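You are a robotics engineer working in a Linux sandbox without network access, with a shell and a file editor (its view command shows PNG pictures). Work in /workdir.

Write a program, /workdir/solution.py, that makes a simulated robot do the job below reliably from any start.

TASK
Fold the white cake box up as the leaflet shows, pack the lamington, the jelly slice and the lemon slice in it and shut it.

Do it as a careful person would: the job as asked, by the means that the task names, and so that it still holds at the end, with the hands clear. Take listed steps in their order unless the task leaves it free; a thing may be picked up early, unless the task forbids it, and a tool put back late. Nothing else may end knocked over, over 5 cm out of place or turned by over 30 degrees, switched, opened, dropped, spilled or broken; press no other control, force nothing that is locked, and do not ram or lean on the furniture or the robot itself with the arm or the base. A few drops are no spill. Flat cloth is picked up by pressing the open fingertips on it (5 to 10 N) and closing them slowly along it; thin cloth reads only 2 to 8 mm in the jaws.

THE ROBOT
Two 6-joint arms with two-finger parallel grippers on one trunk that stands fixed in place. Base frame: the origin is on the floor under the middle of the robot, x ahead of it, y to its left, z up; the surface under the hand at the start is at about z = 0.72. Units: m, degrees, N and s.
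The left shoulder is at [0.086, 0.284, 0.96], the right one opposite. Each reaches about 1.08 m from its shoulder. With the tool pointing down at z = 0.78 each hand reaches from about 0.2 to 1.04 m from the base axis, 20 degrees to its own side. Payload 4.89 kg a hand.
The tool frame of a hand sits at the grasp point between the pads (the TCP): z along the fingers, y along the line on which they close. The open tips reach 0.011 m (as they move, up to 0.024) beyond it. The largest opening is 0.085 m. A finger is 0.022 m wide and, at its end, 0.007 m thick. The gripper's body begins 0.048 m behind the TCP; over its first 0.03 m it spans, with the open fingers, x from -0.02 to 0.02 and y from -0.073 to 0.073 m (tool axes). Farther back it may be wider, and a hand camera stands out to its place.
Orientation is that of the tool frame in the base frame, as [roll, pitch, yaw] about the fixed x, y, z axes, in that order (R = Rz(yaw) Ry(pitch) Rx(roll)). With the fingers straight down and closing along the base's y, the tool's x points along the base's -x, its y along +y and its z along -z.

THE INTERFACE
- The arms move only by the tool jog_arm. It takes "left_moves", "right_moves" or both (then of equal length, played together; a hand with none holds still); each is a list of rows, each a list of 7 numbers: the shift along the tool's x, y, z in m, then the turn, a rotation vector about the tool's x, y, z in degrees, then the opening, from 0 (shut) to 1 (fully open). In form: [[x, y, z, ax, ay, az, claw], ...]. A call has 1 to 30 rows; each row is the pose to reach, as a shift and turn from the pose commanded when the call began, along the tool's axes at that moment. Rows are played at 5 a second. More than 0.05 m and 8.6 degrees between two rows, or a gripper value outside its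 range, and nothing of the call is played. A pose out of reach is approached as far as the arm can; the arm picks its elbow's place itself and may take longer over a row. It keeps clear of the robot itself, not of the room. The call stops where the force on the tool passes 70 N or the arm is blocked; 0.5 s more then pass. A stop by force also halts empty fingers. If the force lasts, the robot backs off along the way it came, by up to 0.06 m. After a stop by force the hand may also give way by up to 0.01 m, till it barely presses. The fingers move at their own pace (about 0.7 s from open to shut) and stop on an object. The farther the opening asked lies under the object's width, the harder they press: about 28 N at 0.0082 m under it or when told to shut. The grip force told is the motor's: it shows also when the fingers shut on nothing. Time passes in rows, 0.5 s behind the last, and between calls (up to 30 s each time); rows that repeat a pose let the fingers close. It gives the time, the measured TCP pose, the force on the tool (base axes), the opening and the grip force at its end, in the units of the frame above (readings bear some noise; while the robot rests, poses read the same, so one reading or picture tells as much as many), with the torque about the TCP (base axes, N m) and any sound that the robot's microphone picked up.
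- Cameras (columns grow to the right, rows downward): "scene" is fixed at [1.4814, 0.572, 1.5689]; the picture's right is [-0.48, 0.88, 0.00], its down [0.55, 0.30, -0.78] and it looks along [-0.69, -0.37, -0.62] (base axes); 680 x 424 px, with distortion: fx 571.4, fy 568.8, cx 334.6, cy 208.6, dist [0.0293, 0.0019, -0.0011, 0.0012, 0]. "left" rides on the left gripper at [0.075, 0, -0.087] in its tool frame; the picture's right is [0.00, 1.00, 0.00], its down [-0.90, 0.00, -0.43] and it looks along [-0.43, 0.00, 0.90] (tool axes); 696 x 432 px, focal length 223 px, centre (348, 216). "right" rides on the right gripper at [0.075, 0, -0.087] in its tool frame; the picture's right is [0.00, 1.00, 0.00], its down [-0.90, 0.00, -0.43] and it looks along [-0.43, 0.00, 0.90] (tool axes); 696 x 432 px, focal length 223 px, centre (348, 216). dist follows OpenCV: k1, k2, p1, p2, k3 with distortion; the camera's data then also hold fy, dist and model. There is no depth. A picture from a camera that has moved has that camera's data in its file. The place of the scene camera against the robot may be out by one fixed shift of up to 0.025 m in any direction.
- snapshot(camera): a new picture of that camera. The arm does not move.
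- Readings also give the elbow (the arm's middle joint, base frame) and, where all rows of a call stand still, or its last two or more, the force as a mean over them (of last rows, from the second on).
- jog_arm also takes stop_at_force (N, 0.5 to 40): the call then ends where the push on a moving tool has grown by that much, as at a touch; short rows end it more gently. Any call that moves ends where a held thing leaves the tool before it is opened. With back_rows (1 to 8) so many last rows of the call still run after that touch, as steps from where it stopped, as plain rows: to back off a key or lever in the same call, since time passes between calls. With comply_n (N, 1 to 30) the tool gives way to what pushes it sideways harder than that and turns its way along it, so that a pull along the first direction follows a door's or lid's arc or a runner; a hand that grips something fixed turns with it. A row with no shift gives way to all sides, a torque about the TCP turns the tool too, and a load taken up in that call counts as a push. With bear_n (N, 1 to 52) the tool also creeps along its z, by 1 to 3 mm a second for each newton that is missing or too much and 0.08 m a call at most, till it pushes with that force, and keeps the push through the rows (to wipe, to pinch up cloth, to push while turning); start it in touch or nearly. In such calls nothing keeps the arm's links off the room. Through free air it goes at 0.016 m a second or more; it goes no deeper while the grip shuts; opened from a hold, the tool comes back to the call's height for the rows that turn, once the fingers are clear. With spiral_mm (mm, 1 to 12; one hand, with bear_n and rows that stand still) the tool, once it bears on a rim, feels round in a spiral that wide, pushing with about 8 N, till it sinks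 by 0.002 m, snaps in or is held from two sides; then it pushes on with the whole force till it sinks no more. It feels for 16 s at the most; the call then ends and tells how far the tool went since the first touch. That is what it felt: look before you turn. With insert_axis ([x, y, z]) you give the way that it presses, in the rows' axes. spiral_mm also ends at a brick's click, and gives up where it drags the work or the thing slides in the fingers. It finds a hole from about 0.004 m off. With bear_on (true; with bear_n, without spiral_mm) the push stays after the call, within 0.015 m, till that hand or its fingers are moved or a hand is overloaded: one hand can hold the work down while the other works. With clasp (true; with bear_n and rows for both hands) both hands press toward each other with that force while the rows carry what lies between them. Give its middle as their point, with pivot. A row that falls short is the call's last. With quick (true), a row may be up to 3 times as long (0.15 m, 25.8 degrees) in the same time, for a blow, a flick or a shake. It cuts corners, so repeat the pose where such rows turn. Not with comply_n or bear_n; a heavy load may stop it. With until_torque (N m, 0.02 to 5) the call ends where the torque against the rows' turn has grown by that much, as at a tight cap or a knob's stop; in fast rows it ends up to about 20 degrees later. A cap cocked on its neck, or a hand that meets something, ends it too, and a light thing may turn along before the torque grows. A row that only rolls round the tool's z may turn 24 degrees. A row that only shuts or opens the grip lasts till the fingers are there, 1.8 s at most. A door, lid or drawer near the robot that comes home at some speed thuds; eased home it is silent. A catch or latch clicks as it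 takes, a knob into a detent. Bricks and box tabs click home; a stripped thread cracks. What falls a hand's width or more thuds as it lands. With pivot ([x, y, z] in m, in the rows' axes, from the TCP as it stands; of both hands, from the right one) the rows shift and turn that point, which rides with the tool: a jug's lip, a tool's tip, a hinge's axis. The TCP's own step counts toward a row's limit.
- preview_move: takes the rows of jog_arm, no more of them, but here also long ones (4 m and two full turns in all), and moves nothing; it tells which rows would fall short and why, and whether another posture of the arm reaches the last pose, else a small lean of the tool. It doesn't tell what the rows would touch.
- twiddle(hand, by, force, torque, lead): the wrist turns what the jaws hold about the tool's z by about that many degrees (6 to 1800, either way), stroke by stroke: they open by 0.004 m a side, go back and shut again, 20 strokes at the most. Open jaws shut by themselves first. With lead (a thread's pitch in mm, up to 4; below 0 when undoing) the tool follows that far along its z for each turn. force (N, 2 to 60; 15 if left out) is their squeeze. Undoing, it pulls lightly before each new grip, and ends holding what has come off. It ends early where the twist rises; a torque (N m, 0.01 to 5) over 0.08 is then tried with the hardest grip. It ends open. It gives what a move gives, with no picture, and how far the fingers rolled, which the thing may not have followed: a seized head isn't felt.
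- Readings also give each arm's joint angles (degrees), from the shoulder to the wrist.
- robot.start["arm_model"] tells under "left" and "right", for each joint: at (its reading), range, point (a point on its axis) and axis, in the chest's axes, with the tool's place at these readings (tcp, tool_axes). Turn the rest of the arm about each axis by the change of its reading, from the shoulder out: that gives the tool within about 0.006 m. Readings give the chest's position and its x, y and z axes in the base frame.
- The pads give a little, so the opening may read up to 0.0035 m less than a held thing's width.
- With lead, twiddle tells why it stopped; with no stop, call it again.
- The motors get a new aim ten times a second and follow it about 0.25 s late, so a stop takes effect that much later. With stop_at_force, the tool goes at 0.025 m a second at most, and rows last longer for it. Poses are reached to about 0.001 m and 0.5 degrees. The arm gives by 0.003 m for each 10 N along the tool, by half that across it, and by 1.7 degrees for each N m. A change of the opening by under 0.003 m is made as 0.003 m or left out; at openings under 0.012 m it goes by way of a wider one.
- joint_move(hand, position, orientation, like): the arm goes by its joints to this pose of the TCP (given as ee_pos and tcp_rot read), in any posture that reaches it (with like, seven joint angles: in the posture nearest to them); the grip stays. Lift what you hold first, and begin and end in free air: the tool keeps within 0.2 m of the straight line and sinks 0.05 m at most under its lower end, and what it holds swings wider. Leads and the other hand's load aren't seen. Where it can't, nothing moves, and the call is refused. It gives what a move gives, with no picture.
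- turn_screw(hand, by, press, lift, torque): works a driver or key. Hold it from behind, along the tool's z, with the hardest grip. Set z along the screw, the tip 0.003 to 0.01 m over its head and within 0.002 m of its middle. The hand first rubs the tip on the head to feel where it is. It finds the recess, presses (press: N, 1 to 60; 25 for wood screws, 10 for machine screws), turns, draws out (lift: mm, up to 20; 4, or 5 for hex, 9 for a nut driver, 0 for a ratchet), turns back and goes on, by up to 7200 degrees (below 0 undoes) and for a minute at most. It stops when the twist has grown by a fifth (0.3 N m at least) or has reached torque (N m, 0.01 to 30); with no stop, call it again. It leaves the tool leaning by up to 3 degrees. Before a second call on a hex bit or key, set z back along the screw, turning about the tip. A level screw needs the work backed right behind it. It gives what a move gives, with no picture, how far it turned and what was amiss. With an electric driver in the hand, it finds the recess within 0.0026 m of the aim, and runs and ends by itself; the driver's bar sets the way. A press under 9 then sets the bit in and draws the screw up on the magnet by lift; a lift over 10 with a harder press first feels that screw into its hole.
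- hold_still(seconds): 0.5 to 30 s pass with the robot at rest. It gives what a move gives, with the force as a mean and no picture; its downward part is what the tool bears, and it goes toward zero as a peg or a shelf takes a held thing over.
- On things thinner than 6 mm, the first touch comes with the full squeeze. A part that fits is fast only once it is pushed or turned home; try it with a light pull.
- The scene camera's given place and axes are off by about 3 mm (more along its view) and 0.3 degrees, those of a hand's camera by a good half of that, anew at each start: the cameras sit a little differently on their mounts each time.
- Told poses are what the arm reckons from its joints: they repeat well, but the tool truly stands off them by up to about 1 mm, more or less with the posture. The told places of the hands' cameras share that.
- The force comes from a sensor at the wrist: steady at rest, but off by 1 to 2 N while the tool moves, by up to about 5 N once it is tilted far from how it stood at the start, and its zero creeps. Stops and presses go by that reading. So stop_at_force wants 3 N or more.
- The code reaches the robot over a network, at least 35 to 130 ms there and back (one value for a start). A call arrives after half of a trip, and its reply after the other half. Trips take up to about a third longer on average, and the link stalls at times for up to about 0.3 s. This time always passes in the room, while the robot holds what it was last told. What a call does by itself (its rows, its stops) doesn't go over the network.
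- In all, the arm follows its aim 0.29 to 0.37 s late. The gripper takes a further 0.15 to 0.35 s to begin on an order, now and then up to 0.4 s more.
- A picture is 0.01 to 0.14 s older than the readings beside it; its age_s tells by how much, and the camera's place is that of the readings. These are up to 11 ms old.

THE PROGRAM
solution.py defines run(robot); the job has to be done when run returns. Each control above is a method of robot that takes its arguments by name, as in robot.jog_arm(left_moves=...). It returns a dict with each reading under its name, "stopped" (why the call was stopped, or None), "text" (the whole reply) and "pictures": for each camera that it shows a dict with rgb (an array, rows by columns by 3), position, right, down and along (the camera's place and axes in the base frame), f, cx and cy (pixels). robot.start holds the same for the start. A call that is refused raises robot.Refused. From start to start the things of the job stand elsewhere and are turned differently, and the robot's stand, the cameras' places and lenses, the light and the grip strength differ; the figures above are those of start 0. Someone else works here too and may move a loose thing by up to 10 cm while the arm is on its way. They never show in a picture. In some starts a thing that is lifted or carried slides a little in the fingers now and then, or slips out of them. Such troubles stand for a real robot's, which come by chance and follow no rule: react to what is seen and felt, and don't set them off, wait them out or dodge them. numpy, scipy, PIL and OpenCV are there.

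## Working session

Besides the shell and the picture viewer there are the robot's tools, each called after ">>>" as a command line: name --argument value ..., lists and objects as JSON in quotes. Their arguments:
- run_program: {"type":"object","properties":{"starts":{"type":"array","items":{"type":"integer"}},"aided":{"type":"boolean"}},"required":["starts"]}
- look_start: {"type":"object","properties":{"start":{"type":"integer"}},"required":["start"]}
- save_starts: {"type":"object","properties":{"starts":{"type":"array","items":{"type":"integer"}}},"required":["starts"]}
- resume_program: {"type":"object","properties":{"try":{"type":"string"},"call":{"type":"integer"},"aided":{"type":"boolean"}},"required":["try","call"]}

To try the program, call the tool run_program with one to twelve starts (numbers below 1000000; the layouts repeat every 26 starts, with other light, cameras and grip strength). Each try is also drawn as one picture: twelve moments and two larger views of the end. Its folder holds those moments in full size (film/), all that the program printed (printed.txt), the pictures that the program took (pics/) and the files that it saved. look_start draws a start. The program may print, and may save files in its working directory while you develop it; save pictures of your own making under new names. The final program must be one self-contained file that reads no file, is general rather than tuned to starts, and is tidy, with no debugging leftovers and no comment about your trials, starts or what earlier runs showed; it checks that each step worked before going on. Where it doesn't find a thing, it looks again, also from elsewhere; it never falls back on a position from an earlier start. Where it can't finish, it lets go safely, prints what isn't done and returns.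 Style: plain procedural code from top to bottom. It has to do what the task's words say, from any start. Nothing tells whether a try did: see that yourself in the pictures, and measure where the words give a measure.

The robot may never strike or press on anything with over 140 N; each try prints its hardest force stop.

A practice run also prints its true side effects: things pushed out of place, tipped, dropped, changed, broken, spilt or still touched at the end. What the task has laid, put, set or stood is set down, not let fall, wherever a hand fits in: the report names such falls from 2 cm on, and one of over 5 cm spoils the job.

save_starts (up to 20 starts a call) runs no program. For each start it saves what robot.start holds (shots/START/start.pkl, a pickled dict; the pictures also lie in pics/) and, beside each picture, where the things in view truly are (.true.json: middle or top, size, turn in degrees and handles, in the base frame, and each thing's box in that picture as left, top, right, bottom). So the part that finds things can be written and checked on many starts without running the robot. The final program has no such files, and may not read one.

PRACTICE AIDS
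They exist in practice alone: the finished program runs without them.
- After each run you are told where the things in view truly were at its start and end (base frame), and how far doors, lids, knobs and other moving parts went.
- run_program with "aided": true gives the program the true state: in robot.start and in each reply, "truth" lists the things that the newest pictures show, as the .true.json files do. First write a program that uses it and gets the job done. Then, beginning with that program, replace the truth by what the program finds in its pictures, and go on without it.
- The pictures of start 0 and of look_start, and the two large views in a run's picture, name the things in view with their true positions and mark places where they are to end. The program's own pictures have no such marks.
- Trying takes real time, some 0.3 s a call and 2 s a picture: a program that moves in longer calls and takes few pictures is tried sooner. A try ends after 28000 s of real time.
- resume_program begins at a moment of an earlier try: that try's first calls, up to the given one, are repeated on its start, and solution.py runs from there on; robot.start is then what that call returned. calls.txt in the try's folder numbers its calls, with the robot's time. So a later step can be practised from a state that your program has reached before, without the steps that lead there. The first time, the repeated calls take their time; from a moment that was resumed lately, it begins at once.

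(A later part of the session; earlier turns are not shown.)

```bash
cd /workdir && cat parts/dev.py parts/dev_truth.py; grep -n -E "creased|roll|pinch|lifted|front wall" runs/045_start46/log.txt | cut -c1-330 | head -50
```

```text
# ---------------------------------------------------------------- dev only
import pickle, time
np.set_printoptions(precision=1, suppress=True, linewidth=200)
_print=print
def log(*a):
    if getattr(S,'tofile',0):
        with open('log.txt','a') as f: _print(*a,file=f)
    else: _print(*a)
def print(*a):
    _print(*a)
    if getattr(S,'tofile',0): log('!!',*a)
def note(*a):
    log(f"{S.last['time_s']:.0f}", *[round(x,1) if isinstance(x,float) else x for x in a])
def short(n):
    n=n.replace('white cake box','').strip().replace('lid wing','wing').replace('lid flap','flap') or 'box'
    return n.replace('left','@').replace('right','left').replace('@','right')
def trace(r=None):
    r=r or S.last
    for t in r.get('truth',[]): S.T[short(t['name'])]=dict(t,time=r.get('time_s'))
    S.fresh={short(t['name']) for t in r.get('truth',[])}
    extra=[l[:160] for l in r['text'].split('\n') if not l.startswith(('left_','right_','chest','time_s','left joints','right joints','truth','stops so far')) and 'as much as was asked' not in l]
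    if extra and 'left_ee_pos' in r: log('   >>',extra)
def truth_folds():
    ab=lambda k:''.join(w[0] for w in k.split()).upper() if ' ' in k else k
    b=truth_box(); d=to_box([b[0],b[1],0])
    return f"box({d[0]:.1f},{d[1]:.1f},{b[2]-S.box[2]:.1f}){'' if 'box' in S.fresh else '?'} "+' '.join(f"{ab(k)}={v['now']:.0f}{'' if k in S.fresh else '?'}" for k,v in sorted(S.T.items()) if 'now' in v and abs(v['now'])>1.5 and ab(k) not in getattr(S,'mute',()))
def snap(c,name=None):
    r=S.robot.snapshot(camera=c); trace(r)
    if name: pickle.dump(r,open(name+'.pkl','wb'))
    return r['pictures'][c]
def truth_box():
    b=S.T['box']; c=1000*np.array(b['centre'][:2]); yaw=b['yaw']-90
    P,Q=[[0,0]],[c]
    for n in PANELS:
        if n in S.fresh and n in S.T and PANELS[n][0]=='floor':
            P.append(PANELS[n][1]); Q.append(1000*np.array(S.T[n]['pivot'][:2]))
    P,Q=np.array(P,float),np.array(Q)
    f=lambda v:np.r_[(P@turn_about(UP,v[2])[:2,:2].T+v[:2]-Q).ravel(),(v[2]-yaw)*1.0]
    return optimize.least_squares(f,[*c,yaw]).x
def truth_leaflet():
    t=S.T.get('cake box leaflet')
    S.obstacles={}
    if not t: return
    n=heading(t['yaw']-90); u=np.cross(UP,n); c=1000*np.array([*t['centre'][:2],0.72])
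    S.obstacles['leaflet']=cKDTree([c+u*a+n*(96-134*s)+UP*265*s for a in np.linspace(-210,210,29) for s in np.linspace(0,1,21)])
    if 'lamington' in S.T and 'lemon slice' in S.T:
        a,b=(1000*np.array(S.T[k]['centre']) for k in ('lamington','lemon slice')); c=(a+b)/2; c[2]=720; u=heading(bearing(a-b)); v=np.cross(UP,u)
        S.obstacles['board']=cKDTree([c+u*i+v*j+UP*10 for i in np.linspace(-120,120,25) for j in np.linspace(-50,50,11)]+[c+u*i+v*j+UP*36 for i in np.linspace(-95,95,20) for j in np.linspace(-35,35,8)])
def keep(tag,cams):
    """dev: save pictures with everything needed offline"""
    S.kept=getattr(S,'kept',0)+1
    rec=dict(tag=tag,last={k:v for k,v in S.last.items() if k not in('pictures','truth')},pose={h:S.pose[h].copy() for h in HANDS},folds=dict(S.folds),box=np.array(getattr(S,'box',[0,0,0])),pics={},truth={})
    for c in cams:
        r=S.robot.snapshot(camera=c); trace(r); p=dict(r['pictures'][c]); p['rgb']=cv2.imencode('.png',p['rgb'])[1]; rec['pics'][c]=p; rec['truth'][c]=r.get('truth',[])
    pickle.dump(rec,open(f'keep{S.kept:03d}.pkl','wb'))
class Spy:
    """dev: keeps the truth of every reply"""
    def __init__(s,r): s.r=r; s.start=r.start; s.Refused=r.Refused
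    def __getattr__(s,k):
        f=getattr(s.r,k)
        def g(**a): S.calls+=1; return f(**a)
        return g
    def snapshot(s,camera):
        S.calls+=1
        r=s.r.snapshot(camera=camera); trace(r); p=dict(r['pictures'][camera]); p['rgb']=cv2.imencode('.png',p['rgb'])[1]
        S.kept=getattr(S,'kept',0)+1
        pickle.dump(dict(tag='look',time=S.last['time_s'],pics={camera:p},truth={camera:r.get('truth',[])},T=dict(S.T),state=state()),open(f'keep{S.kept:03d}.pkl','wb'))
        return r
def state(): return pickle.loads(pickle.dumps({k:v for k,v in vars(S).items() if k not in('robot','last','T','fresh','obstacles')}))
def ab(k): return ''.join(w[0] for w in k.split()).upper() if ' ' in k else k
def report(views,panel,reach,share,count):
    s=f"  see#{S.kept} {''.join(v.camera[0] for v in views)} {panel or ''} {'SEARCH' if reach else ''} {share:.2f}/{count}"
    if 'box' in S.T:
        b=truth_box(); d=to_box([b[0],b[1],0]); s+=f" err({d[0]:.1f},{d[1]:.1f},{wrap(b[2]-S.box[2]):.1f}){'' if 'box' in S.fresh else '?'} "
        s+=' '.join(f"{ab(k)}={S.folds.get(k,0):.0f}/{v['now']:.0f}" for k,v in sorted(S.T.items()) if 'now' in v and k in S.fresh and (k==panel or abs(v['now']-S.folds.get(k,0))>3))
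    note(s)
def report_cake(views,name,place,base,score):
    s=f"  see#{S.kept} {name} {place} base {base} score {score:.2f}"
    if name in S.T: t=S.T[name]; s+=f" err {np.r_[1000*np.array(t['centre'][:2])-place[:2],(t['yaw']-place[2]+90)%180-90]} z {t['foot_top_z']} tilt {t['tilt']}{'' if name in S.fresh else '?'}"
    note(s)
_begin=begin
def begin(robot):
    S.tofile=not getattr(S,"nock",0); S.calls=0; S.T={}; S.fresh=set(); _begin(Spy(robot)); trace(robot.start)
_truth_folds=truth_folds
def truth_folds(): return _truth_folds() if 'box' in S.T else ''
def checkpoint(name):
    note('CHECKPOINT',name,S.calls)
    if not getattr(S,'nock',0): pickle.dump((state(),S.T,{k:v for k,v in S.last.items() if k not in('pictures','truth')}),open(f'ck{S.calls:03d}.pkl','wb'))
def resume(robot,blob):
    import base64,zlib
    st,T,last=pickle.loads(zlib.decompress(base64.b64decode(blob))); vars(S).update(st); S.T=T; S.fresh=set(); S.tofile=1; S.last=last; S.robot=Spy(robot); note_obstacles()
    global begin,survey,calibrate_close
    begin=lambda r:None; survey=lambda:None; calibrate_close=lambda v:True
13:86   lifted True -0.4 [-1.   8.7  0.6] box(-0.8,-0.0,-360.1) LS=39
24:140   lifted True -3.7 [ -0.9 -11.8   2.3] box(2.2,-0.0,-359.8) LBE=-10 LFE=-10 LS=84 RS=36
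62:346 CHECKPOINT front wall 143
63:346 front wall choice 2 left 90 hold [-40. -53.  30.] 270.0 [-29. -12.]
69:378   lifted True -0.9 [10.7  0.8  1.9] box(-1.6,1.6,-360.1) IW=15 LBE=92 LFE=88 LS=80 RBE=90 RFE=90 RS=79 WT=18
70:397   creased [164.3   0.9  11.5] [ 0.6 -0.3 -0.2] 66 box(-1.9,2.0,-360.1) IW=4 LBE=92 LFE=88 LS=80 RBE=90 RFE=90 RS=79 WT=86
73:407   lifted True -2.4 [7.1 0.1 0.8] box(0.1,2.1,-360.0) FW=40 IW=4 LBE=92 LFE=88 LS=80 RBE=90 RFE=90 RS=79 WT=90
74:420   roll [86.4  0.6 52.4] [-20.5  -8.4  53.9] 41 box(0.1,2.3,-359.9) FW=92 IW=81 LBE=92 LFE=110 LS=82 RBE=90 RFE=104 RS=81 WT=17
75:422   pinch [96.6  1.1 18.8] [ 7.4  0.  11.7] 50 box(0.1,2.3,-359.9) FW=90 IW=64 LBE=92 LFE=93 LS=82 RBE=90 RFE=100 RS=81 WT=33
76:424   pinch [97.6  1.3 16.2] [-2.  -2.7 22.5] 50 box(0.1,2.3,-359.9) FW=89 IW=71 LBE=92 LFE=91 LS=82 RBE=90 RFE=98 RS=82 WT=31
77:426   pinch [101.8   1.2  15. ] [-1.4 -2.6 19.3] 49 box(0.3,2.2,-359.9) FW=84 IW=81 LBE=92 LFE=88 LS=82 RBE=90 RFE=90 RS=82 WT=28
78:428   pinch [102.5   0.9  14.4] [-12.5  -1.1  17.8] 49 box(0.3,2.2,-359.9) FW=84 IW=81 LBE=92 LFE=88 LS=82 RBE=90 RFE=88 RS=82 WT=29
80:431   pinch [104.1   1.   15.7] [-16.   -0.7  18.3] 47 box(1.0,2.2,-360.1) FW=83 IW=77 LBE=92 LFE=88 LS=83 RBE=90 RFE=88 RS=83 WT=33
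81:438   pinch [105.7   0.8  15.2] [-11.3  -0.9  17.5] 47 box(1.6,2.1,-360.1) FW=82 IW=77 LBE=92 LFE=88 LS=84 RBE=90 RFE=88 RS=83 WT=34
82:443   pinch [96.3  0.6 16.9] [ 6.9 -2.2  8.7] 50 box(-0.1,1.3,-359.9) FW=91 IW=59 LBE=92 LFE=94 LS=84 RBE=90 RFE=101 RS=84 WT=43
83:445   pinch [98.1  0.9 14.9] [ 1.4 -1.9 18.6] 48 box(-0.3,1.4,-359.6) FW=88 IW=72 LBE=92 LFE=90 LS=84 RBE=90 RFE=95 RS=84 WT=39
84:447   pinch [101.    0.9  13.4] [-2.7 -1.6 15.6] 48 box(-0.1,1.3,-359.6) FW=85 IW=73 LBE=92 LFE=89 LS=84 RBE=90 RFE=89 RS=84 WT=42
86:450   pinch [101.8   0.8  12.8] [-12.6   0.1  13.5] 48 box(0.3,1.2,-359.8) FW=84 IW=71 LBE=92 LFE=89 LS=84 RBE=90 RFE=89 RS=84 WT=44
88:453   pinch [103.1   0.9  14.3] [-18.5  -2.   17.4] 46 box(0.7,1.2,-360.0) FW=84 IW=72 LBE=92 LFE=89 LS=84 RBE=90 RFE=89 RS=84 WT=43
89:459   pinch [104.5   0.5  14.1] [-11.7  -1.8  14.1] 46 box(1.3,0.9,-360.0) FW=83 IW=72 LBE=92 LFE=88 LS=85 RBE=90 RFE=88 RS=85 WT=44
90:464   pinch [96.   0.6 17.3] [7.6 0.6 8.8] 49 box(-0.5,0.4,-359.6) FW=91 IW=58 LBE=92 LFE=94 LS=85 RBE=90 RFE=98 RS=84 WT=48
91:466   pinch [98.2  0.5 13.1] [ 2.8 -0.3 13.4] 48 box(-0.5,0.4,-359.6) FW=88 IW=74 LBE=92 LFE=89 LS=85 RBE=90 RFE=92 RS=84 WT=44
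92:469   pinch [97.9  0.5  8.8] [-9.2 -0.9  9.4] 46 box(-0.5,0.4,-359.6) FW=88 IW=88 LBE=92 LFE=89 LS=85 RBE=90 RFE=89 RS=85 WT=46
93:470   pinch [99.7  0.1  8. ] [-16.9  -2.5   6.8] 46 box(1.0,-0.2,-359.7) FW=88 IW=88 LBE=92 LFE=89 LS=85 RBE=90 RFE=89 RS=85 WT=47
95:474   pinch [102.   -0.7   8.7] [-18.7  -2.7   5.4] 46 box(3.1,-0.0,-360.4) FW=88 IW=86 LBE=92 LFE=89 LS=85 RBE=90 RFE=89 RS=85 WT=49
97:477   pinch [101.8  -0.4  10.6] [-15.1  -2.5   6.7] 44 box(3.1,-0.0,-360.4) FW=88 IW=84 LBE=92 LFE=89 LS=85 RBE=90 RFE=89 RS=85 WT=50
100:505   see#46 l front wall  1.00/154 err(-0.9,0.6,0.1) FW=52/51 IW=20/48 WT=74/55
101:505 CHECKPOINT front wall 205
102:505 front wall choice 1 left 90 hold [-40. -53.  30.] 450.0 [-29. -13.]
107:549   roll [88.9  0.4 33.4] [-0.6  0.3  9.9] 36 box(-0.4,0.4,-360.3) FW=89 IW=99 LBE=92 LFE=89 LS=84 RBE=86 RFE=89 RS=84 WT=34
108:552   pinch [90.2 -0.2 14.3] [-1.7 -0.8  7. ] 44 box(-0.5,0.3,-360.1) FW=89 IW=105 LBE=92 LFE=90 LS=86 RBE=86 RFE=90 RS=86 WT=45
109:554   pinch [88.5 -0.2  4.9] [-3.1 -0.4  1. ] 36 box(-0.6,0.1,-360.3) FW=88 IW=99 LBE=92 LFE=89 LS=86 RBE=86 RFE=89 RS=85 WT=47
110:556   pinch [87.9 -0.9  3.6] [-6.9 -3.  -1.2] 28 box(-0.4,-0.5,-360.2) FW=89 IW=109 LBE=92 LFE=90 LS=86 RBE=86 RFE=90 RS=86 WT=47
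111:559   pinch [88.4 -1.1  5.2] [-3.7 -2.  -1. ] 18 box(0.1,-0.9,-360.3) FW=90 IW=113 LBE=92 LFE=90 LS=87 RBE=86 RFE=90 RS=87 WT=57
113:562   pinch [87.7 -0.6  6.5] [ 1.3 -1.6 -7.5] 9 box(-0.1,-1.0,-360.1) FW=90 IW=117 LBE=92 LFE=90 LS=88 RBE=86 RFE=90 RS=88 WT=62
114:563   pinch [87.7 -0.5  6.3] [-2.1 -3.2 -1.1] 9 box(-0.3,-0.9,-360.0) FW=90 IW=118 LBE=92 LFE=90 LS=88 RBE=86 RFE=90 RS=88 WT=62
117:593   see#50 l front wall  0.95/212 err(-0.3,0.2,-0.0) FW=46/51 IW=46/64 WT=69/45
118:593 CHECKPOINT front wall 236
119:593 front wall choice 0 left 90 hold [-40. -53.  30.] 270.0 [-29. -13.]
123:630   roll [88.  -0.2 33.5] [-0.5  0.   5.9] 36 box(-0.1,0.2,-360.2) FW=90 IW=92 LBE=92 LFE=92 LS=85 RBE=85 RFE=92 RS=84 WT=41
124:632   pinch [88.4 -0.3 14.2] [3.4 0.5 2.4] 41 box(-0.2,-0.0,-360.1) FW=89 IW=94 LBE=92 LFE=91 LS=85 RBE=85 RFE=91 RS=85 WT=45
125:634   pinch [88.5 -1.   5.9] [-1.9 -2.2 -0.5] 36 box(-0.2,-0.0,-360.1) FW=89 IW=100 LBE=92 LFE=89 LS=86 RBE=85 RFE=89 RS=85 WT=46
126:636   pinch [88.1 -0.9  5.4] [-2.4 -2.7 -0.8] 27 box(-0.2,-0.0,-360.1) FW=89 IW=110 LBE=92 LFE=90 LS=86 RBE=85 RFE=90 RS=86 WT=48
127:638   pinch [88.1 -0.8  6.6] [-1.8 -2.3 -1.5] 19 box(-0.0,-0.1,-360.1) FW=90 IW=112 LBE=92 LFE=90 LS=87 RBE=85 RFE=90 RS=87 WT=56
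129:642   pinch [87.7 -0.7  8.5] [-0.9 -2.  -0.1] 9 box(-0.4,0.1,-359.9) FW=90 IW=113 LBE=92 LFE=90 LS=88 RBE=85 RFE=90 RS=88 WT=66
130:643   pinch [87.7 -0.8  8.3] [-2.5 -2.3 -0.7] 9 box(-0.4,0.1,-359.9) FW=90 IW=113 LBE=92 LFE=90 LS=88 RBE=85 RFE=90 RS=88 WT=67
133:668   see#54 l front wall  0.93/219 err(0.0,-0.1,-0.2) FW=45/52 IW=48/64 WT=72/48
134:668 CHECKPOINT front wall 264
135:!! front wall: the hands have no room
137:679   see#55 r front wall  0.98/92 err(0.1,0.3,-0.2) FW=53/52 IW=26/64 WT=80/48
```

```bash
cd /workdir && cat parts/d_view.py
```

```text
# ---------------------------------------------------------------- looking

# Poses (x, y, yaw, lean_x) of the left hand high over the table, which the right one mirrors; a second round if need be.
SURVEYS = ([(450, 260, 180, 0), (620, 260, 90, 0), (620, 260, 270, 0), (760, 230, 180, -15)],
           [(450, 200, 90, 0), (560, 380, 225, 0), (700, 170, 135, -10), (760, 330, 90, -15)])
# A hand's camera in the frame of its tool.
CAMERA_AT = np.array([75.0, 0, -87])
CAMERA_AXES = np.array([[0, 1, 0], [-0.9, 0, -0.43], [-0.43, 0, 0.9]])


def leaflet_mask(view):
    """The pixels that the leaflet covers; it is as white as the box."""
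    mask = np.zeros(view.free.shape, np.uint8)
    pixels = project(view, S.obstacles["leaflet"].data) if S.obstacles else np.zeros((0, 2))
    pixels = pixels[np.abs(pixels).max(1, initial=0) < 3000].astype(np.int32)
    return (cv2.fillConvexPoly(mask, cv2.convexHull(pixels), 1) if len(pixels) else mask) > 0


def look(cameras):
    """New views from these cameras."""
    views = [make_view(camera, S.robot.snapshot(camera=camera)["pictures"][camera]) for camera in cameras]
    for view in views:
        view.free &= ~leaflet_mask(view)
        view.white *= view.free
    return views


def viewpoint(hand, target, yaw):
    """A pose with this yaw from which the hand sees the target from close by, with the other hand parked; or None."""
    toward = heading(bearing(S.arm[hand].base - target))
    aside = arm_spheres(other(hand), parked(other(hand)))
    for lean, back in itertools.product((0, 12, 24, 36, 48), (0, 60)):
        pose = np.array([0, 0, 0, yaw, *(lean * toward[:2]), 0.0])
        pose[:3] = target + back * toward - tool_axes(pose) @ [35, 0, 160]
        arm = arm_spheres(hand, raised(pose, S.over))
        if min(room_clearance(arm)[0], mutual_clearance(arm, aside)[0]) > 20:
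            return raised(pose, S.over)
    return None


def go_round(target, hands, turns):
    """Bring these hands in turn to places round the target, and name the hand each time that it is there."""
    for hand in hands:
        for turn in turns:
            pose = viewpoint(hand, target, 180 + turn)
            if pose is not None:
                travel({hand: pose, other(hand): parked(other(hand))})
                yield hand


def nearer_first(point):
    return HANDS if point[1] > 0 else HANDS[::-1]


def survey():
    """Find the blank, the table's edges, the leaflet, the board and the cakes; give the views that showed them."""
    glide([{hand: raised([*S.pose[hand][:6], 0], 340) for hand in HANDS}])
    for poses in SURVEYS * 2:
        views = []
        for x, y, yaw, lean in poses:
            glide([{hand: [x, side * y, S.table + 340, side * yaw, lean, 0, 0] for hand, side in zip(HANDS, (1, -1))}])
            views += look(HANDS)
        glide([{hand: parked(hand) for hand in HANDS}])
        views += look(["scene"])
        S.box = search_blank(views)
        share, count = share_found(calibrate(views))
        if share < 0.7 or count < 200:
            continue
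        S.corners = find_table(views)
        S.leaflet, edges = search_leaflet(views)
        board, plain = search_block("board", views, 0, (750, 0), 450)
        cakes = {name: search_block(name, views, BOARD_TOP, board, 220) for name in CAKES}
        note("survey", share, count, edges, plain, [round(score, 2) for _, score in cakes.values()], S.box, S.leaflet, S.corners.T.tolist())
        if edges > 100 and min(plain, *(score for _, score in cakes.values())) > 0.6:
            S.blocks = {"board": (board, 0), **{name: (place, BOARD_TOP) for name, (place, _) in cakes.items()}}
            note_obstacles()
            return views
    raise Failed("the blank, the leaflet and the cakes were not all found")


def calibrate_close(views):
    """Learn how the hand cameras sit from these views of the blank and close ones, leaving out those from before it was moved."""
    for hand in go_round(to_base((-40, 0, 0)), HANDS, (-90, 0, 90)):
        before, view = S.box, look([hand])
        if not place_box(view):
            continue
        views = (views if apart(before, S.box) < 8 else []) + view
    if {view.camera for view in views} < set(HANDS) or len(views) < 4:
        return False
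    travel({hand: parked(hand) for hand in HANDS})
    return share_found(calibrate(views + look(["scene"])))[0] > 0.75


def place_panel(views, panel):
    """Find how a panel has come to stand; tell whether the views show that plainly, the more so if it is a surprise."""
    step = STEPS[panel]
    scores = np.array([support(views, outcome) + 2.5 * (step.need <= outcome[panel] < step.after[panel] + 13) for outcome in step.outcomes])
    best = step.outcomes[scores.argmax()]
    lead = scores.max() - max(score for score, rival in zip(scores, step.outcomes) if abs(rival[panel] - best[panel]) > 13)
    S.folds.update(best)
    share, count = share_found(fit_box(views, (6, 4, 4)), swinging(panel))
    note(f"    own {share:.2f}/{count} lead {lead:.1f} = {S.folds[panel]:.0f}")
    return lead > 5.5 and share > 0.65 and count >= 6


def place_box(views, panel=None):
    """Update the box's place and folds from these views, if they show it plainly, and this panel of it."""
    box, folds = S.box, dict(S.folds)
    for reach in (0, 130):
        if reach:
            place, _ = best_place(box_probes(views, 10), place_grid(box, (reach, reach, 32), (8, 8, 4)))
            S.box, _ = best_place(box_probes(views, 4), place_grid(place, (10, 10, 4), (2, 2, 1)))
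        found, plain = fit_box(views, (10, 6, 4)), True
        if panel:
            plain, found = place_panel(views, panel), fit_box(views, (4,))
        share, count = share_found(found)
        report(views, panel, reach, share, count)
        if share > 0.68 and count >= 40 and plain:
            set_folds({})
            return True
        S.box, S.folds = box, dict(folds)
        if share > 0.9:
            break
    return False


def see_box(cameras, panel=None):
    return place_box(look(cameras), panel)


def viewpoints(panel):
    """Hands and poses from which the box would show best, and whether this panel has sprung back; unlike each other."""
    own = swinging(panel)
    shapes = [box_edges(S.box, {**S.folds, panel: S.folds.get(panel, 0) + more}) for more in (5, 0, -10)]
    middle, found = on_panel(panel, PANELS[panel][3], S.folds).mean(0) * [1, 1, 0], []
    for hand, yaw, x, y in itertools.product(HANDS, (0, 90, 180, 270), (-110, 0, 110), (-110, 0, 110)):
        pose = viewpoint(hand, to_base(middle + [x, y, 0]), S.box[2] + yaw)
        if pose is None:
            continue
        axes = tool_axes(pose)
        view = SimpleNamespace(camera=hand, position=pose[:3] + axes @ CAMERA_AT, axes=CAMERA_AXES @ axes.T, dist=[0],
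                               focal=np.full(2, 223.0), centre=np.array([330, 200]), free=np.ones((200, 660), bool))
        free, seen = ~leaflet_mask(view), []
        for edges in shapes:
            points, _, shows = edges(view, True)
            pixels = project(view, points)
            seen.append((pixels, shows & (sample(free, pixels[None])[0] > 0.99)))
        (_, beyond), (pixels, shows), (sprung, would_show) = seen
        telling = (beyond & shows & own).sum() + (cKDTree(pixels[shows]).query(sprung[would_show & own])[0] > 5).sum()
        way = np.linalg.norm((unwound(hand, pose)[0] - S.pose[hand])[:4] * [1, 1, 1, 4])
        found.append(SimpleNamespace(hand=hand, pose=pose, position=view.position, telling=telling,
                                     ease=min(shows.sum() / 250, 0.5) - way / 5000))
    while found:
        ample = 1 + 0.8 * max(entry.telling for entry in found)
        best = max(found, key=lambda entry: min(entry.telling / ample, 1) + entry.ease)
        found = [entry for entry in found if np.linalg.norm(entry.position - best.position) > 80]
        yield best.hand, best.pose


def find_box(panel=None):
    """See the box, and this panel of it, from one place after another."""
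    views = []
    for hand, pose in itertools.islice(viewpoints(panel or "floor"), 6):
        travel({hand: pose, other(hand): parked(other(hand))})
        views = views[-1:] + look([hand])
        if place_box(views, panel) or place_box(views[-1:] + look(["scene"]), panel):
            return
    raise Failed(f"the box's {panel or 'place'} could not be made out")


def base_at(place):
    """The height of what a cake at this place stands on."""
    if np.abs(to_box([*place[:2], 0])[:2]).max() < HALF_Y - 10:
        return CARD
    on_board = np.all(np.abs(to_box([*place[:2], 0], S.blocks["board"][0])[:2]) < np.divide(BLOCKS["board"][:2], 2))
    return BOARD_TOP if on_board else 0


def place_block(name, views, reach, plain=0.7):
    """Update the place of a cake or the board from these views, if they show it plainly."""
    old, base = S.blocks[name]
    place, score = search_block(name, views, base, old, reach)
    if name in CAKES and base_at(place) != base:
        base = base_at(place)
        place, score = search_block(name, views, base, place, 20)
    report_cake(views, name, place, base, score)
    if score > plain:
        S.blocks[name] = np.array([*place[:2], old[2] + (place[2] - old[2] + 90) % 180 - 90]), base
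        note_obstacles()
    return score > plain


def see_cake(name, cameras, reach=130, plain=0.7):
    return place_block(name, look(cameras), reach, plain)


def find_cake(name):
    """Look for a cake round its last place, then over the board and the box."""
    for place in (S.blocks[name][0], S.blocks["board"][0], S.box):
        for hand in go_round(to_base((0, 0, 0), place), nearer_first(place)[:1], (0, 90, -90)):
            if see_cake(name, [hand, "scene"], 400):
                return
    raise Failed(f"the {name} was not found")


def find_cakes():
    """See anew where the board and the cakes that are still to be packed lie."""
    board = S.blocks["board"][0]
    views = [view for hand in go_round(to_base((0, 0, 0), board), nearer_first(board)[:1], (90, -90)) for view in look([hand])]
    travel({hand: parked(hand) for hand in HANDS})
    views += look(["scene"])
    place_block("board", views, 150, 0.6)
    for name in CAKES:
        if name not in S.packed and not place_block(name, views, 200):
            find_cake(name)
```

```bash
cd /workdir && for d in runs/043_* runs/044_* runs/045_*; do f=$d/log.txt; [ -f $f ] || f=$d/printed.txt; echo "== $d"; grep -E "front wall choice|creased| roll " $f | head -3 | sed 's/LBE=[0-9]* //; s/RBE=[0-9]* //' | cut -c1-170;  grep -E "lifted.*FW=" $f | head -1| sed 's/LBE=[0-9]* //; s/RBE=[0-9]* //' | cut -c1-150; done
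```

```text
== runs/043_start27
397 front wall choice 17 left 90 hold [-56.  -6.  30.] 225.0 [-12. -18.]
443   creased [165.4   0.5  11.9] [-0.1 -1.   0.6] 66 box(0.6,-0.8,0.2) IW=8 LFE=88 LS=80 RFE=86 RS=80 WT=85
468   roll [88.8  0.  29.4] [ 0.4 -0.7  2.4] 36 box(0.9,-0.4,0.1) FW=90 IW=34 LFE=92 LS=90 RFE=91 RS=90 WT=98
454   lifted True -0.0 [5.7 0.6 1.3] box(0.7,-0.6,0.3) FW=42 IW=8 LFE=88 LS=80 RFE=86 RS=80 WT=88
== runs/043_start29
395 front wall choice 3 left -90 hold [-40.  53.  30.] 90.0 [ 28. -16.]
440   creased [164.5  -0.4  12.1] [1.2 0.2 0.6] 66 box(-2.1,1.7,-0.6) IW=9 LFE=88 LS=80 RFE=87 RS=80 WT=84
466   roll [89.6  0.3 31.2] [2.  0.8 5.1] 38 box(0.6,2.0,-0.8) FW=89 IW=89 LFE=90 LS=85 RFE=90 RS=85 WT=45
451   lifted True -2.7 [7.3 1.  2.5] box(0.5,1.7,-0.6) FW=40 IW=9 LFE=88 LS=80 RFE=87 RS=80 WT=88
== runs/043_start31
339 front wall choice 18 left 90 hold [-56.  -6.  30.] 225.0 [-11. -19.]
382   creased [163.7  -0.1  12. ] [ 0.3 -0.1  0.3] 66 box(-0.2,0.4,0.2) IW=6 LFE=87 LS=81 RFE=89 RS=79 WT=86
406   roll [90.1 -0.1 29.5] [-0.3 -0.7  3.1] 37 box(0.4,0.5,0.0) FW=90 IW=35 LFE=92 LS=90 RFE=92 RS=90 WT=98
392   lifted True -0.4 [ 6.7 -0.1  1.6] box(0.2,0.4,0.2) FW=41 IW=6 LFE=87 LS=81 RFE=89 RS=79 WT=89
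== runs/043_start33
444 front wall choice 16 right 90 hold [-56.  -6.  30.] 225.0 [ 5. 21.]
488   creased [164.9   0.   11.6] [ 0.4  0.1 -1. ] 66 box(-1.1,0.9,-0.2) IW=9 LFE=89 LS=80 RFE=90 RS=80 WT=83
512   roll [88.2 -0.2 30.6] [1.  0.4 2.1] 35 box(0.0,1.4,-0.2) FW=90 IW=34 LFE=91 LS=90 RFE=91 RS=90 WT=98
498   lifted True -1.8 [7.1 1.9 1.8] box(0.0,1.4,-0.2) FW=39 IW=9 LFE=89 LS=80 RFE=90 RS=80 WT=88
== runs/043_start37
== runs/043_start39
393 front wall choice 18 left 90 hold [-56.  -6.  30.] 225.0 [ 19. -11.]
437   creased [164.7  -0.3  12. ] [ 0.4  1.4 -0.5] 67 box(-1.6,-2.2,-359.3) IW=6 LFE=90 LS=80 RFE=87 RS=79 WT=85
461   roll [89.3  0.1 30.1] [0.1 2.4 1.9] 37 box(0.2,-2.9,-359.4) FW=89 IW=35 LFE=91 LS=91 RFE=90 RS=90 WT=97
447   lifted True -2.2 [7.3 1.7 2. ] box(0.4,-2.4,-359.5) FW=39 IW=6 LFE=90 LS=80 RFE=87 RS=79 WT=89
== runs/044_start32
392 front wall choice 18 right 90 hold [-56.   6.  30.] 135.0 [-1. 22.]
441   creased [164.4  -0.2  11.5] [ 0.2 -0.7 -0.3] 65 box(-0.7,1.3,-0.1) IW=4 LFE=88 LS=80 RFE=88 RS=80 WT=86
465   roll [88.3  0.1 30.2] [ 0.5 -1.9  2.8] 36 box(0.2,1.5,-0.1) FW=90 IW=35 LFE=90 LS=90 RFE=91 RS=90 WT=98
451   lifted True -0.8 [ 6.5 -2.3  1.1] box(0.1,1.3,-0.1) FW=41 IW=4 LFE=88 LS=80 RFE=88 RS=80 WT=90
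== runs/044_start34
407 front wall choice 2 left -90 hold [-40.  53.  30.] 90.0 [ 29. -14.]
460   creased [165.   -0.1  11.5] [-0.3 -1.5  0.7] 66 box(-1.1,2.6,-361.1) IW=8 LFE=88 LS=77 RFE=90 RS=79 WT=84
483   roll [87.4  1.  46.8] [ -3.6 -10.1  42.4] 38 box(0.0,2.5,-361.3) FW=91 IW=89 LFE=102 LS=85 RFE=102 RS=85 WT=21
470   lifted True -1.5 [ 6.1 -1.5  2.4] box(-0.1,2.4,-361.1) FW=41 IW=8 LFE=88 LS=77 RFE=90 RS=79 WT=88
== runs/044_start36
385 front wall choice 9 right 90 hold [-56.   6.  30.] 135.0 [21.  6.]
429   creased [164.1   1.   11.9] [ 0.4  0.2 -0.2] 66 box(-1.6,2.0,-0.6) IW=10 LFE=88 LS=79 RFE=90 RS=79 WT=82
454   roll [89.4  0.6 29.3] [ 2.4 -0.4  2. ] 37 box(-0.3,1.7,-0.7) FW=88 IW=37 LFE=90 LS=90 RFE=90 RS=91 WT=97
440   lifted True -2.3 [ 7.8 -0.   2.3] box(-0.3,1.7,-0.7) FW=40 IW=10 LFE=88 LS=79 RFE=90 RS=79 WT=89
== runs/044_start38
445 front wall choice 18 left 90 hold [-56.  -6.  30.] 225.0 [-13. -18.]
488   creased [165.4  -0.1  12. ] [-0.3  0.6 -0.7] 67 box(0.5,-0.0,-0.1) IW=6 LFE=88 LS=80 RFE=86 RS=80 WT=85
512   roll [89.6  0.6 30.4] [-0.3  0.9  2. ] 38 box(1.5,0.4,0.1) FW=90 IW=30 LFE=92 LS=91 RFE=92 RS=91 WT=98
498   lifted True -0.9 [5.1 1.1 1.3] box(1.5,0.4,0.1) FW=41 IW=6 LFE=88 LS=80 RFE=86 RS=80 WT=88
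== runs/044_start59
465 front wall choice 11 left 90 hold [-44.   9.  30.] 135.0 [-28.  15.]
514   creased [164.8   1.   11.9] [ 0.1 -0.1  1. ] 66 box(0.1,0.7,-0.3) IW=6 LFE=90 LS=81 RFE=91 RS=79 WT=85
539   roll [89.  -0.4 30.3] [2.  0.1 1.9] 35 box(1.1,1.6,-0.3) FW=90 IW=36 LFE=91 LS=90 RFE=91 RS=90 WT=97
524   lifted True -0.8 [6.  0.2 2.3] box(0.7,0.7,-0.3) FW=40 IW=6 LFE=90 LS=81 RFE=91 RS=79 WT=89
== runs/044_start63
== runs/045_start40
409 front wall choice 12 left 90 hold [-44.  -9.  30.] 225.0 [-27. -17.]
451   creased [164.6  -0.2  12. ] [-0.1  0.1  0.5] 67 box(0.4,-0.3,-0.1) IW=6 LFE=88 LS=80 RFE=89 RS=79 WT=85
474   roll [89.2 -0.1 31. ] [0.3 1.8 3.1] 35 box(1.3,0.3,-0.2) FW=90 IW=34 LFE=92 LS=90 RFE=92 RS=90 WT=98
460   lifted True -1.1 [ 6.  -0.2  1.9] box(1.4,0.1,-0.2) FW=41 IW=6 LFE=88 LS=80 RFE=89 RS=79 WT=89
== runs/045_start41
387 front wall choice 17 right 90 hold [-56.   6.  30.] 135.0 [-2. 22.]
435   creased [164.4  -0.1  12.5] [-0.   0.8  0.6] 65 box(0.5,0.7,-0.3) IW=9 LFE=88 LS=78 RFE=89 RS=80 WT=83
457   roll [88.9  0.3 29.7] [1.5 1.1 1.2] 37 box(0.0,0.8,-0.4) FW=89 IW=36 LFE=90 LS=90 RFE=91 RS=90 WT=97
444   lifted True 0.6 [5.8 0.3 1.4] box(0.0,0.8,-0.4) FW=41 IW=9 LFE=88 LS=78 RFE=89 RS=80 WT=88
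== runs/045_start42
406 front wall choice 17 right 90 hold [-56.   6.  30.] 135.0 [-11.  19.]
456   creased [164.6   0.   12. ] [-0.1 -0.3  0.2] 66 box(-0.4,0.2,0.3) IW=10 LFE=88 LS=81 RFE=89 RS=80 WT=82
479   roll [88.3  0.4 31.3] [-0.5 -0.5  3.9] 36 box(0.4,0.0,0.1) FW=91 IW=30 LFE=93 LS=91 RFE=93 RS=91 WT=99
466   lifted True -0.6 [ 5.9 -0.6  1.1] box(-0.0,0.1,0.1) FW=41 IW=10 LFE=88 LS=81 RFE=89 RS=80 WT=87
== runs/045_start45
368 front wall choice 17 left 90 hold [-56.   6.  30.] 135.0 [-11. -19.]
415   creased [165.   -0.3  11.9] [0.1 0.6 0.8] 66 box(-1.8,-0.9,-359.7) IW=9 LFE=88 LS=81 RFE=86 RS=80 WT=82
439   roll [88.  -0.6 30.3] [-1.2 -0.7  3.9] 36 box(-0.7,-1.6,-359.6) FW=90 IW=33 LFE=91 LS=90 RFE=92 RS=91 WT=99
425   lifted True -1.8 [5.6 0.1 0.8] box(-0.6,-1.4,-359.6) FW=40 IW=9 LFE=88 LS=81 RFE=86 RS=80 WT=88
== runs/045_start46
346 front wall choice 2 left 90 hold [-40. -53.  30.] 270.0 [-29. -12.]
397   creased [164.3   0.9  11.5] [ 0.6 -0.3 -0.2] 66 box(-1.9,2.0,-360.1) IW=4 LFE=88 LS=80 RFE=90 RS=79 WT=86
420   roll [86.4  0.6 52.4] [-20.5  -8.4  53.9] 41 box(0.1,2.3,-359.9) FW=92 IW=81 LFE=110 LS=82 RFE=104 RS=81 WT=17
407   lifted True -2.4 [7.1 0.1 0.8] box(0.1,2.1,-360.0) FW=40 IW=4 LFE=88 LS=80 RFE=90 RS=79 WT=90
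== runs/045_start47
367 front wall choice 17 left 90 hold [-56.  -6.  30.] 225.0 [ 11. -19.]
413   creased [164.6   0.9  12.3] [0.7 0.3 0.1] 66 box(-0.6,-3.2,0.3) IW=9 LFE=87 LS=80 RFE=88 RS=79 WT=83
437   roll [88.8  0.3 30.1] [1.8 1.2 3.3] 36 box(0.5,-3.8,0.5) FW=90 IW=35 LFE=91 LS=90 RFE=91 RS=90 WT=97
423   lifted True -1.2 [8.1 1.5 2.2] box(0.3,-3.9,0.3) FW=40 IW=9 LFE=87 LS=80 RFE=88 RS=79 WT=88
== runs/045_start49
420 front wall choice 16 right 90 hold [-56.   6.  30.] 135.0 [-12.  19.]
469   creased [164.7  -0.4  11.9] [-0.   1.1  0.7] 67 box(0.5,-0.3,0.0) IW=8 LFE=87 LS=80 RFE=88 RS=79 WT=84
493   roll [88.9  0.2 30. ] [-0.3  2.1  1.9] 37 box(1.3,-0.3,0.0) FW=90 IW=33 LFE=91 LS=90 RFE=91 RS=90 WT=97
479   lifted True -0.8 [5.8 0.2 1.2] box(1.3,-0.3,0.0) FW=41 IW=8 LFE=87 LS=80 RFE=88 RS=79 WT=88
== runs/045_start50
409 front wall choice 17 left 90 hold [-56.  -6.  30.] 225.0 [-17. -14.]
452   creased [165.2  -0.3  12. ] [0.2 0.3 0.3] 67 box(-0.2,-0.7,-359.9) IW=11 LFE=88 LS=79 RFE=88 RS=79 WT=81
475   roll [88.7 -0.3 32.2] [0.4 0.7 5.3] 35 box(0.8,-0.3,-359.9) FW=90 IW=31 LFE=92 LS=91 RFE=92 RS=90 WT=99
461   lifted True -1.1 [ 6.1 -0.1  0.7] box(0.6,-0.5,-359.9) FW=41 IW=11 LFE=88 LS=79 RFE=88 RS=79 WT=86
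== runs/045_start51
330 front wall choice 17 left 90 hold [-56.  -6.  30.] 225.0 [ -4. -22.]
371   creased [164.5  -0.4  11.9] [0.2 0.2 0.5] 66 box(0.7,-0.7,-0.4) IW=12 LFE=88 LS=81 RFE=88 RS=79 WT=81
392   roll [88.4 -1.5 32. ] [-0.3  0.2  4.6] 36 box(0.7,-0.7,-0.1) FW=90 IW=30 LFE=93 LS=90 RFE=93 RS=91 WT=99
380   lifted True 0.5 [6.  0.8 1.7] box(0.4,-0.8,-0.2) FW=42 IW=12 LFE=88 LS=81 RFE=88 RS=79 WT=86
== runs/045_start64
436 front wall choice 17 left 90 hold [-56.  -6.  30.] 225.0 [-13. -18.]
479   creased [164.2   0.3  11.8] [-0.3  0.1 -0.8] 65 box(-0.3,0.6,-0.1) IW=9 LFE=88 LS=80 RFE=88 RS=80 WT=83
503   roll [88.5 -0.1 31.4] [ 0.6 -0.2  3.8] 35 box(0.9,1.0,-0.0) FW=90 IW=32 LFE=92 LS=90 RFE=92 RS=90 WT=98
489   lifted True -1.1 [6.2 1.1 0.3] box(0.8,0.8,0.0) FW=41 IW=9 LFE=88 LS=80 RFE=88 RS=80 WT=88
== runs/045_start70
383 front wall choice 16 right 90 hold [-56.   6.  30.] 135.0 [ 4. 22.]
425   creased [165.2   0.5  11.3] [ 0.8 -0.4 -0.4] 67 box(-0.1,0.8,-0.1) IW=5 LFE=88 LS=79 RFE=86 RS=80 WT=85
448   roll [88.7  0.6 30. ] [1.1 0.5 3. ] 37 box(0.8,1.3,-0.1) FW=90 IW=33 LFE=92 LS=90 RFE=92 RS=90 WT=98
434   lifted True -0.6 [ 6.5 -0.1  0.9] box(0.4,0.8,-0.1) FW=40 IW=5 LFE=88 LS=79 RFE=86 RS=80 WT=89
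== runs/045_start89
402 front wall choice 17 left 90 hold [-56.  -6.  30.] 225.0 [ 19. -10.]
448   creased [164.5  -0.5  11.5] [ 0.1 -0.2  0.6] 66 box(-1.0,-1.5,-359.5) IW=9 LFE=88 LS=80 RFE=87 RS=80 WT=83
473   roll [88.9 -0.4 30.6] [ 0.5 -0.1  4.8] 36 box(1.0,-2.4,-359.3) FW=90 IW=32 LFE=92 LS=91 RFE=92 RS=91 WT=99
458   lifted True -2.6 [ 6.8 -0.9  1.9] box(0.9,-2.1,-359.4) FW=40 IW=9 LFE=88 LS=80 RFE=87 RS=80 WT=89
```

```bash
cd /workdir && cat parts/f_room.py && cat lab.py | head -40 && cat fake.py | head -120
```

```text
# ---------------------------------------------------------------- making room

def grabs():
    """Poses that take the box along: a pinch on a standing side or, while there is none, a press on its floor."""
    poses = []
    for lean, side, skew in itertools.product((0, 20, -20, 35, -35, 45, -45), SIDE.values(), (90, -90)):
        name = f"{side} side"
        _, crease, outward, _ = PANELS[name]
        if S.folds.get(name, 0) > 65:
            point = on_panel(name, crease + (WALL - 15) * heading(outward)[:2], S.folds)
            poses.append(pose_at(point, outward + skew, lean * heading(outward + 90) + (90 - S.folds[name]) * heading(outward)))
    if poses:
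        return np.array(poses), True
    costs, poses = presses([(0, -40, 0)])
    return poses[costs.argsort(), 0], False


def way_room(places):
    """At each place of the box, its room from the things about, the robot and the table's edge."""
    points = placed(np.vstack([on_panel(name, PANEL_GRIDS[name][::9], S.folds) for name in PANELS]), places)
    floor = placed(on_panel("floor", PANELS["floor"][3], {}), places)
    room = [tree.query(points, distance_upper_bound=80)[0].min(1) - 20 for tree in S.obstacles.values()]
    return np.min(room + [on_table(points).min(1) + 120, on_table(floor).min(1) + 10, points[..., 0].min(1) - 200], 0)


def plan_move(goal):
    """The hand and the pose with which the box can be slid straight to this place, or None."""
    places = np.linspace(S.box, goal, int(apart(S.box, goal) / 25) + 2)
    room = way_room(places)
    poses, pinch = grabs()
    if room.min() < min(room[0] - 1, 0) or not pinch and goal[2] != S.box[2]:
        return None
    best = (3, None)
    for hand in HANDS:
        aside = arm_spheres(other(hand), parked(other(hand)))
        for rank, pose in enumerate(poses):
            path = [shifted(pose, S.box, place) for place in places]
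            arm = arm_spheres(hand, [raised(path[0], 120), *path, raised(path[-1], 120)])
            room = min(path_clearance(arm).min(), mutual_clearance(arm, aside).min(), 20,
                       clearance(arm, standing_card(), FINGER_SPHERES)[:2].min() + 10)
            if room > best[0]:
                best = (room, (hand, pose, pinch))
            if room == 20:
                break
    return best[1]


def steps_with_room(name, place):
    """How many steps in a row, from this one on, the hands would have room for with the box at this place."""
    box, folds, count = S.box, dict(S.folds), 0
    S.box = place
    for later in list(STEPS)[list(STEPS).index(name):]:
        choice = STEPS[later].plan(later, 8)
        if choice is None or choice.score < 8:
            break
        set_folds(STEPS[later].after)
        count += 1
    S.box, S.folds = box, {}
    set_folds(folds)
    return count


def better_place(name):
    """The place to slide the box to so that most steps have room, with the way to do it; None if there is none."""
    places = place_grid((640, 0, S.box[2]), (240, 360, 120), (30, 40, 15))
    places = places[way_room(places) > 0]
    cost = np.linalg.norm(places[:, :2] - (540, 0), axis=1) + 0.25 * apart(S.box, places)
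    best, left, effort = (0, None), len(STEPS) - list(STEPS).index(name), 0
    for place in places[cost.argsort()]:
        if best[0] == left or effort > (150 if best[0] else 700):
            break
        if way_room(np.linspace(S.box, place, 8)).min() < min(way_room(S.box[None])[0] - 1, 0):
            continue
        count = steps_with_room(name, place)
        effort += count + 1
        move = plan_move(place) if count > best[0] else None
        if move:
            best = (count, (place, *move))
    note("better place", name, S.box, best[0], "of", left, effort, best[1] and best[1][:2])
    return best[1]


def slide_box(goal, hand, pose, pinch):
    """Slide the box over the table to the goal, unless it turns out to have been moved already."""
    planned = S.box
    travel({hand: with_gap(raised(pose, 115), 26 * pinch), other(hand): parked(other(hand))})
    if not see_box([hand]):
        return find_box()
    if apart(planned, S.box) > 10:
        return None
    pose = shifted(pose, planned, S.box)
    stroke(hand, [with_gap(raised(pose, 115), 26 * pinch)])
    touched = stroke(hand, [with_gap(pose, 26) if pinch else pose + [0, 0, 5, 0, 0, 0, 0]], stop_at_force=6)
    pose[2] -= 0 if pinch else 4
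    if not touched:
        stroke(hand, [pose] * 4, step=2.0)
    if touched or pinch and not 1.5 < gap_of(hand) < 6:
        raise Failed("the box could not be taken along")
    start, S.box = S.box, goal
    stroke(hand, [shifted(pose, start, place) for place in np.linspace(start, goal, 12)], step=12.0)
    stroke(hand, [with_gap(S.pose[hand], 26 * pinch)] * 3)
    glide([{hand: raised(S.pose[hand], S.over)}])
    return see_box([hand]) or find_box()


def make_room(name):
    """Plan a step, after sliding the box to where the hands have room for it if they have none here."""
    for _ in range(4):
        choice = STEPS[name].plan(name, 5)
        move = None if choice and choice.score >= 5 else better_place(name)
        if move is None:
            break
        slide_box(*move)
    choice = STEPS[name].plan(name)
    if choice is None:
        raise Failed("the hands have no room")
    return choice
# offline access to kept pictures
import pickle,glob,cv2,numpy as np,importlib.util
def load():
    spec=importlib.util.spec_from_file_location('sol','/workdir/solution.py'); m=importlib.util.module_from_spec(spec); spec.loader.exec_module(m); return m
def recs(run):
    out=[]
    for f in sorted(glob.glob(f'/workdir/runs/{run}/keep*.pkl')):
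        r=pickle.load(open(f,'rb'))
        for p in r['pics'].values(): p['rgb']=cv2.imdecode(p['rgb'],1)
        out.append(r)
    return out
def sheet(ims,nc,sc=1.0,path='/workdir/tmp/m.png'):
    h,w=max(i.shape[0] for i in ims),max(i.shape[1] for i in ims)
    W=np.zeros((h*((len(ims)+nc-1)//nc),w*nc,3),'u1')
    for k,i in enumerate(ims): W[h*(k//nc):h*(k//nc)+i.shape[0],w*(k%nc):w*(k%nc)+i.shape[1]]=i if i.ndim==3 else i[...,None]
    cv2.imwrite(path,cv2.resize(W,None,fx=sc,fy=sc,interpolation=cv2.INTER_AREA if sc<1 else cv2.INTER_CUBIC)[...,::-1])
STARTS=[0,1,3,4,7,8,9,11,13,15,21,22]
def setup(m,n):
    S=m.S; m.read_arm_model(pickle.load(open(f'/workdir/shots/{n%26}/start.pkl','rb')))
    S.table=720.0; S.folds={}; S.obstacles={}; S.mounts={c:np.zeros(6) for c in m.CAMERAS}; S.T={}; S.fresh=set()
def views(m,R,tags=None):
    out=[]
    for r in R:
        if tags is None or r['tag'] in tags:
            m.S.pose=r['pose']; out+=[m.make_view(c,p) for c,p in r['pics'].items()]
    return out
def truth(m,R):
    S=m.S; S.T={}
    for r in R:
        for T in r['truth'].values():
            for t in T: S.T[m.short(t['name'])]=t
    S.fresh=set(S.T); return m.truth_box()
def draw(m,view,f=None,sc=1):
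    im=view.rgb.copy(); im[~view.free]=im[~view.free]*0.5+[0,0,70]; im=cv2.resize(im.clip(0,255).astype('u1'),None,fx=sc,fy=sc,interpolation=cv2.INTER_CUBIC)
    if f is not None:
        for p,h in zip(f.pixels[f.shows],f.hit[f.shows]): cv2.circle(im,tuple((((p+0.5)*sc-0.5)*16).round().astype(int)),20,(0,255,0) if h else (255,0,255),-1,shift=4)
    return im
def rec(run,k):
    r=pickle.load(open(f'/workdir/runs/{run}/keep{k:03d}.pkl','rb'))
    for p in r['pics'].values(): p['rgb']=cv2.imdecode(p['rgb'],1)
# dry run of solution.py against a perfect kinematic robot (no contacts, no vision)
import pickle,json,sys,time,io,contextlib,numpy as np,lab,world
from scipy.spatial.transform import Rotation as R
from multiprocessing import Pool
class Robot:
    Refused=Exception
    def __init__(s,n):
        s.start=pickle.load(open(f'shots/{n}/start.pkl','rb')); s.r=dict(s.start); s.r['text']='time_s'; s.calls=0; s.pics=0
    def jog_arm(s,**k):
        s.calls+=1; s.r['stopped']=None
        for h in ('left','right'):
            if h+'_moves' in k:
                rows=np.array(k[h+'_moves']); assert len(rows)<=30
                d=np.diff(np.vstack([np.zeros(7),rows]),axis=0); assert np.linalg.norm(d[:,:3],axis=1).max()<0.05,d
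                q=R.from_rotvec(np.vstack([np.zeros(3),rows[:,3:6]]),degrees=True); assert np.degrees((q[:-1].inv()*q[1:]).magnitude()).max()<8.6
                A=R.from_euler('xyz',s.r[h+'_tcp_rot'],degrees=True); row=rows[-1].copy()
                if k.get('stop_at_force')==4 and row[6]==0: row[:3]*=0.5; s.r['stopped']='touch'
                s.r[h+'_ee_pos']=list(np.array(s.r[h+'_ee_pos'])+A.apply(row[:3])); s.r[h+'_tcp_rot']=list((A*R.from_rotvec(row[3:6],degrees=True)).as_euler('xyz',degrees=True)); s.r[h+'_width']=max(row[6]*0.085,0.0033); s.r[h+'_gripper_force']=3
        s.r['time_s']+=0.5+0.2*len(rows)
        return dict(s.r)
    def hold_still(s,seconds): s.r['time_s']+=seconds; return dict(s.r)
def pair(A):
    a,b=A; d=np.linalg.norm(a.centres[:,:,None]-b.centres[:,None],axis=3)-a.radii[:,None]-b.radii
    return tuple(int(x) for x in np.unravel_index(d.argmin(),d.shape))+(len(d),)
def one(n):
    m=lab.load(); S=m.S; r=Robot(n); t=time.time()
    m.lift_edge=lambda hand,name,width,skew,**k: m.glide([{hand:m.pad_poses(name,skew)(width+8,9)}])
    def survey():
        pose=S.pose; world.load_world(m,n); S.pose=pose; m.glide([{h:m.parked(h)*[1,1,1,1,1,1,0] for h in m.HANDS}]); return []
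    def look(cams): r.pics+=len(cams); return [m.SimpleNamespace(camera=c) for c in cams]
    play=m.play; low={}
    def spy(rows,**o):
        count=max(len(p) for p in rows.values())
        A=[m.arm_spheres(h,np.array([*rows[h],*[rows[h][-1]]*(count-len(rows[h]))]) if h in rows else np.repeat(S.pose[h][None],count,0)) for h in m.HANDS]
        for k,v in (('mut',m.mutual_clearance(*A).min()),('leaf',min(m.clearance(a,S.obstacles.get('leaflet')).min() for a in A)),('spare',min(a.spare.min() for a in A))):
            if v<low.get(k,(99,))[0]: low[k]=(round(float(v)),round(r.r['time_s']),'/'.join(f.name for f in __import__('traceback').extract_stack()[-5:-1]) if v<2 else '',pair(A) if k=='mut' and v<2 else '')
        return play(rows,**o)
    m.play=spy
    S.nock=1; m.survey=survey; m.look=look; m.place_box=lambda *a:True; m.calibrate=lambda v:0; m.share_found=lambda f:(1,100); m.see_cake=lambda *a:True; m.rolled_home=lambda *a:True
    out=io.StringIO()
    with contextlib.redirect_stdout(out): m.run(r)
    open(f'tmp/fake{n}.txt','w').write(out.getvalue())
    keys=('better','dip','Stopped',': ')
    return f"== {n} calls {r.calls} pics {r.pics} sim {r.r['time_s']:.0f} cpu {time.time()-t:.0f} {low}\n"+'\n'.join('   '+l for l in out.getvalue().split('\n') if any(k in l for k in keys) and not ('dip' in l and float(l.split()[3])<5))
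if __name__=='__main__':
    for l in Pool(2).imap(one,[int(a) for a in sys.argv[1:]] or world.LAYOUTS): print(l,flush=True)
```

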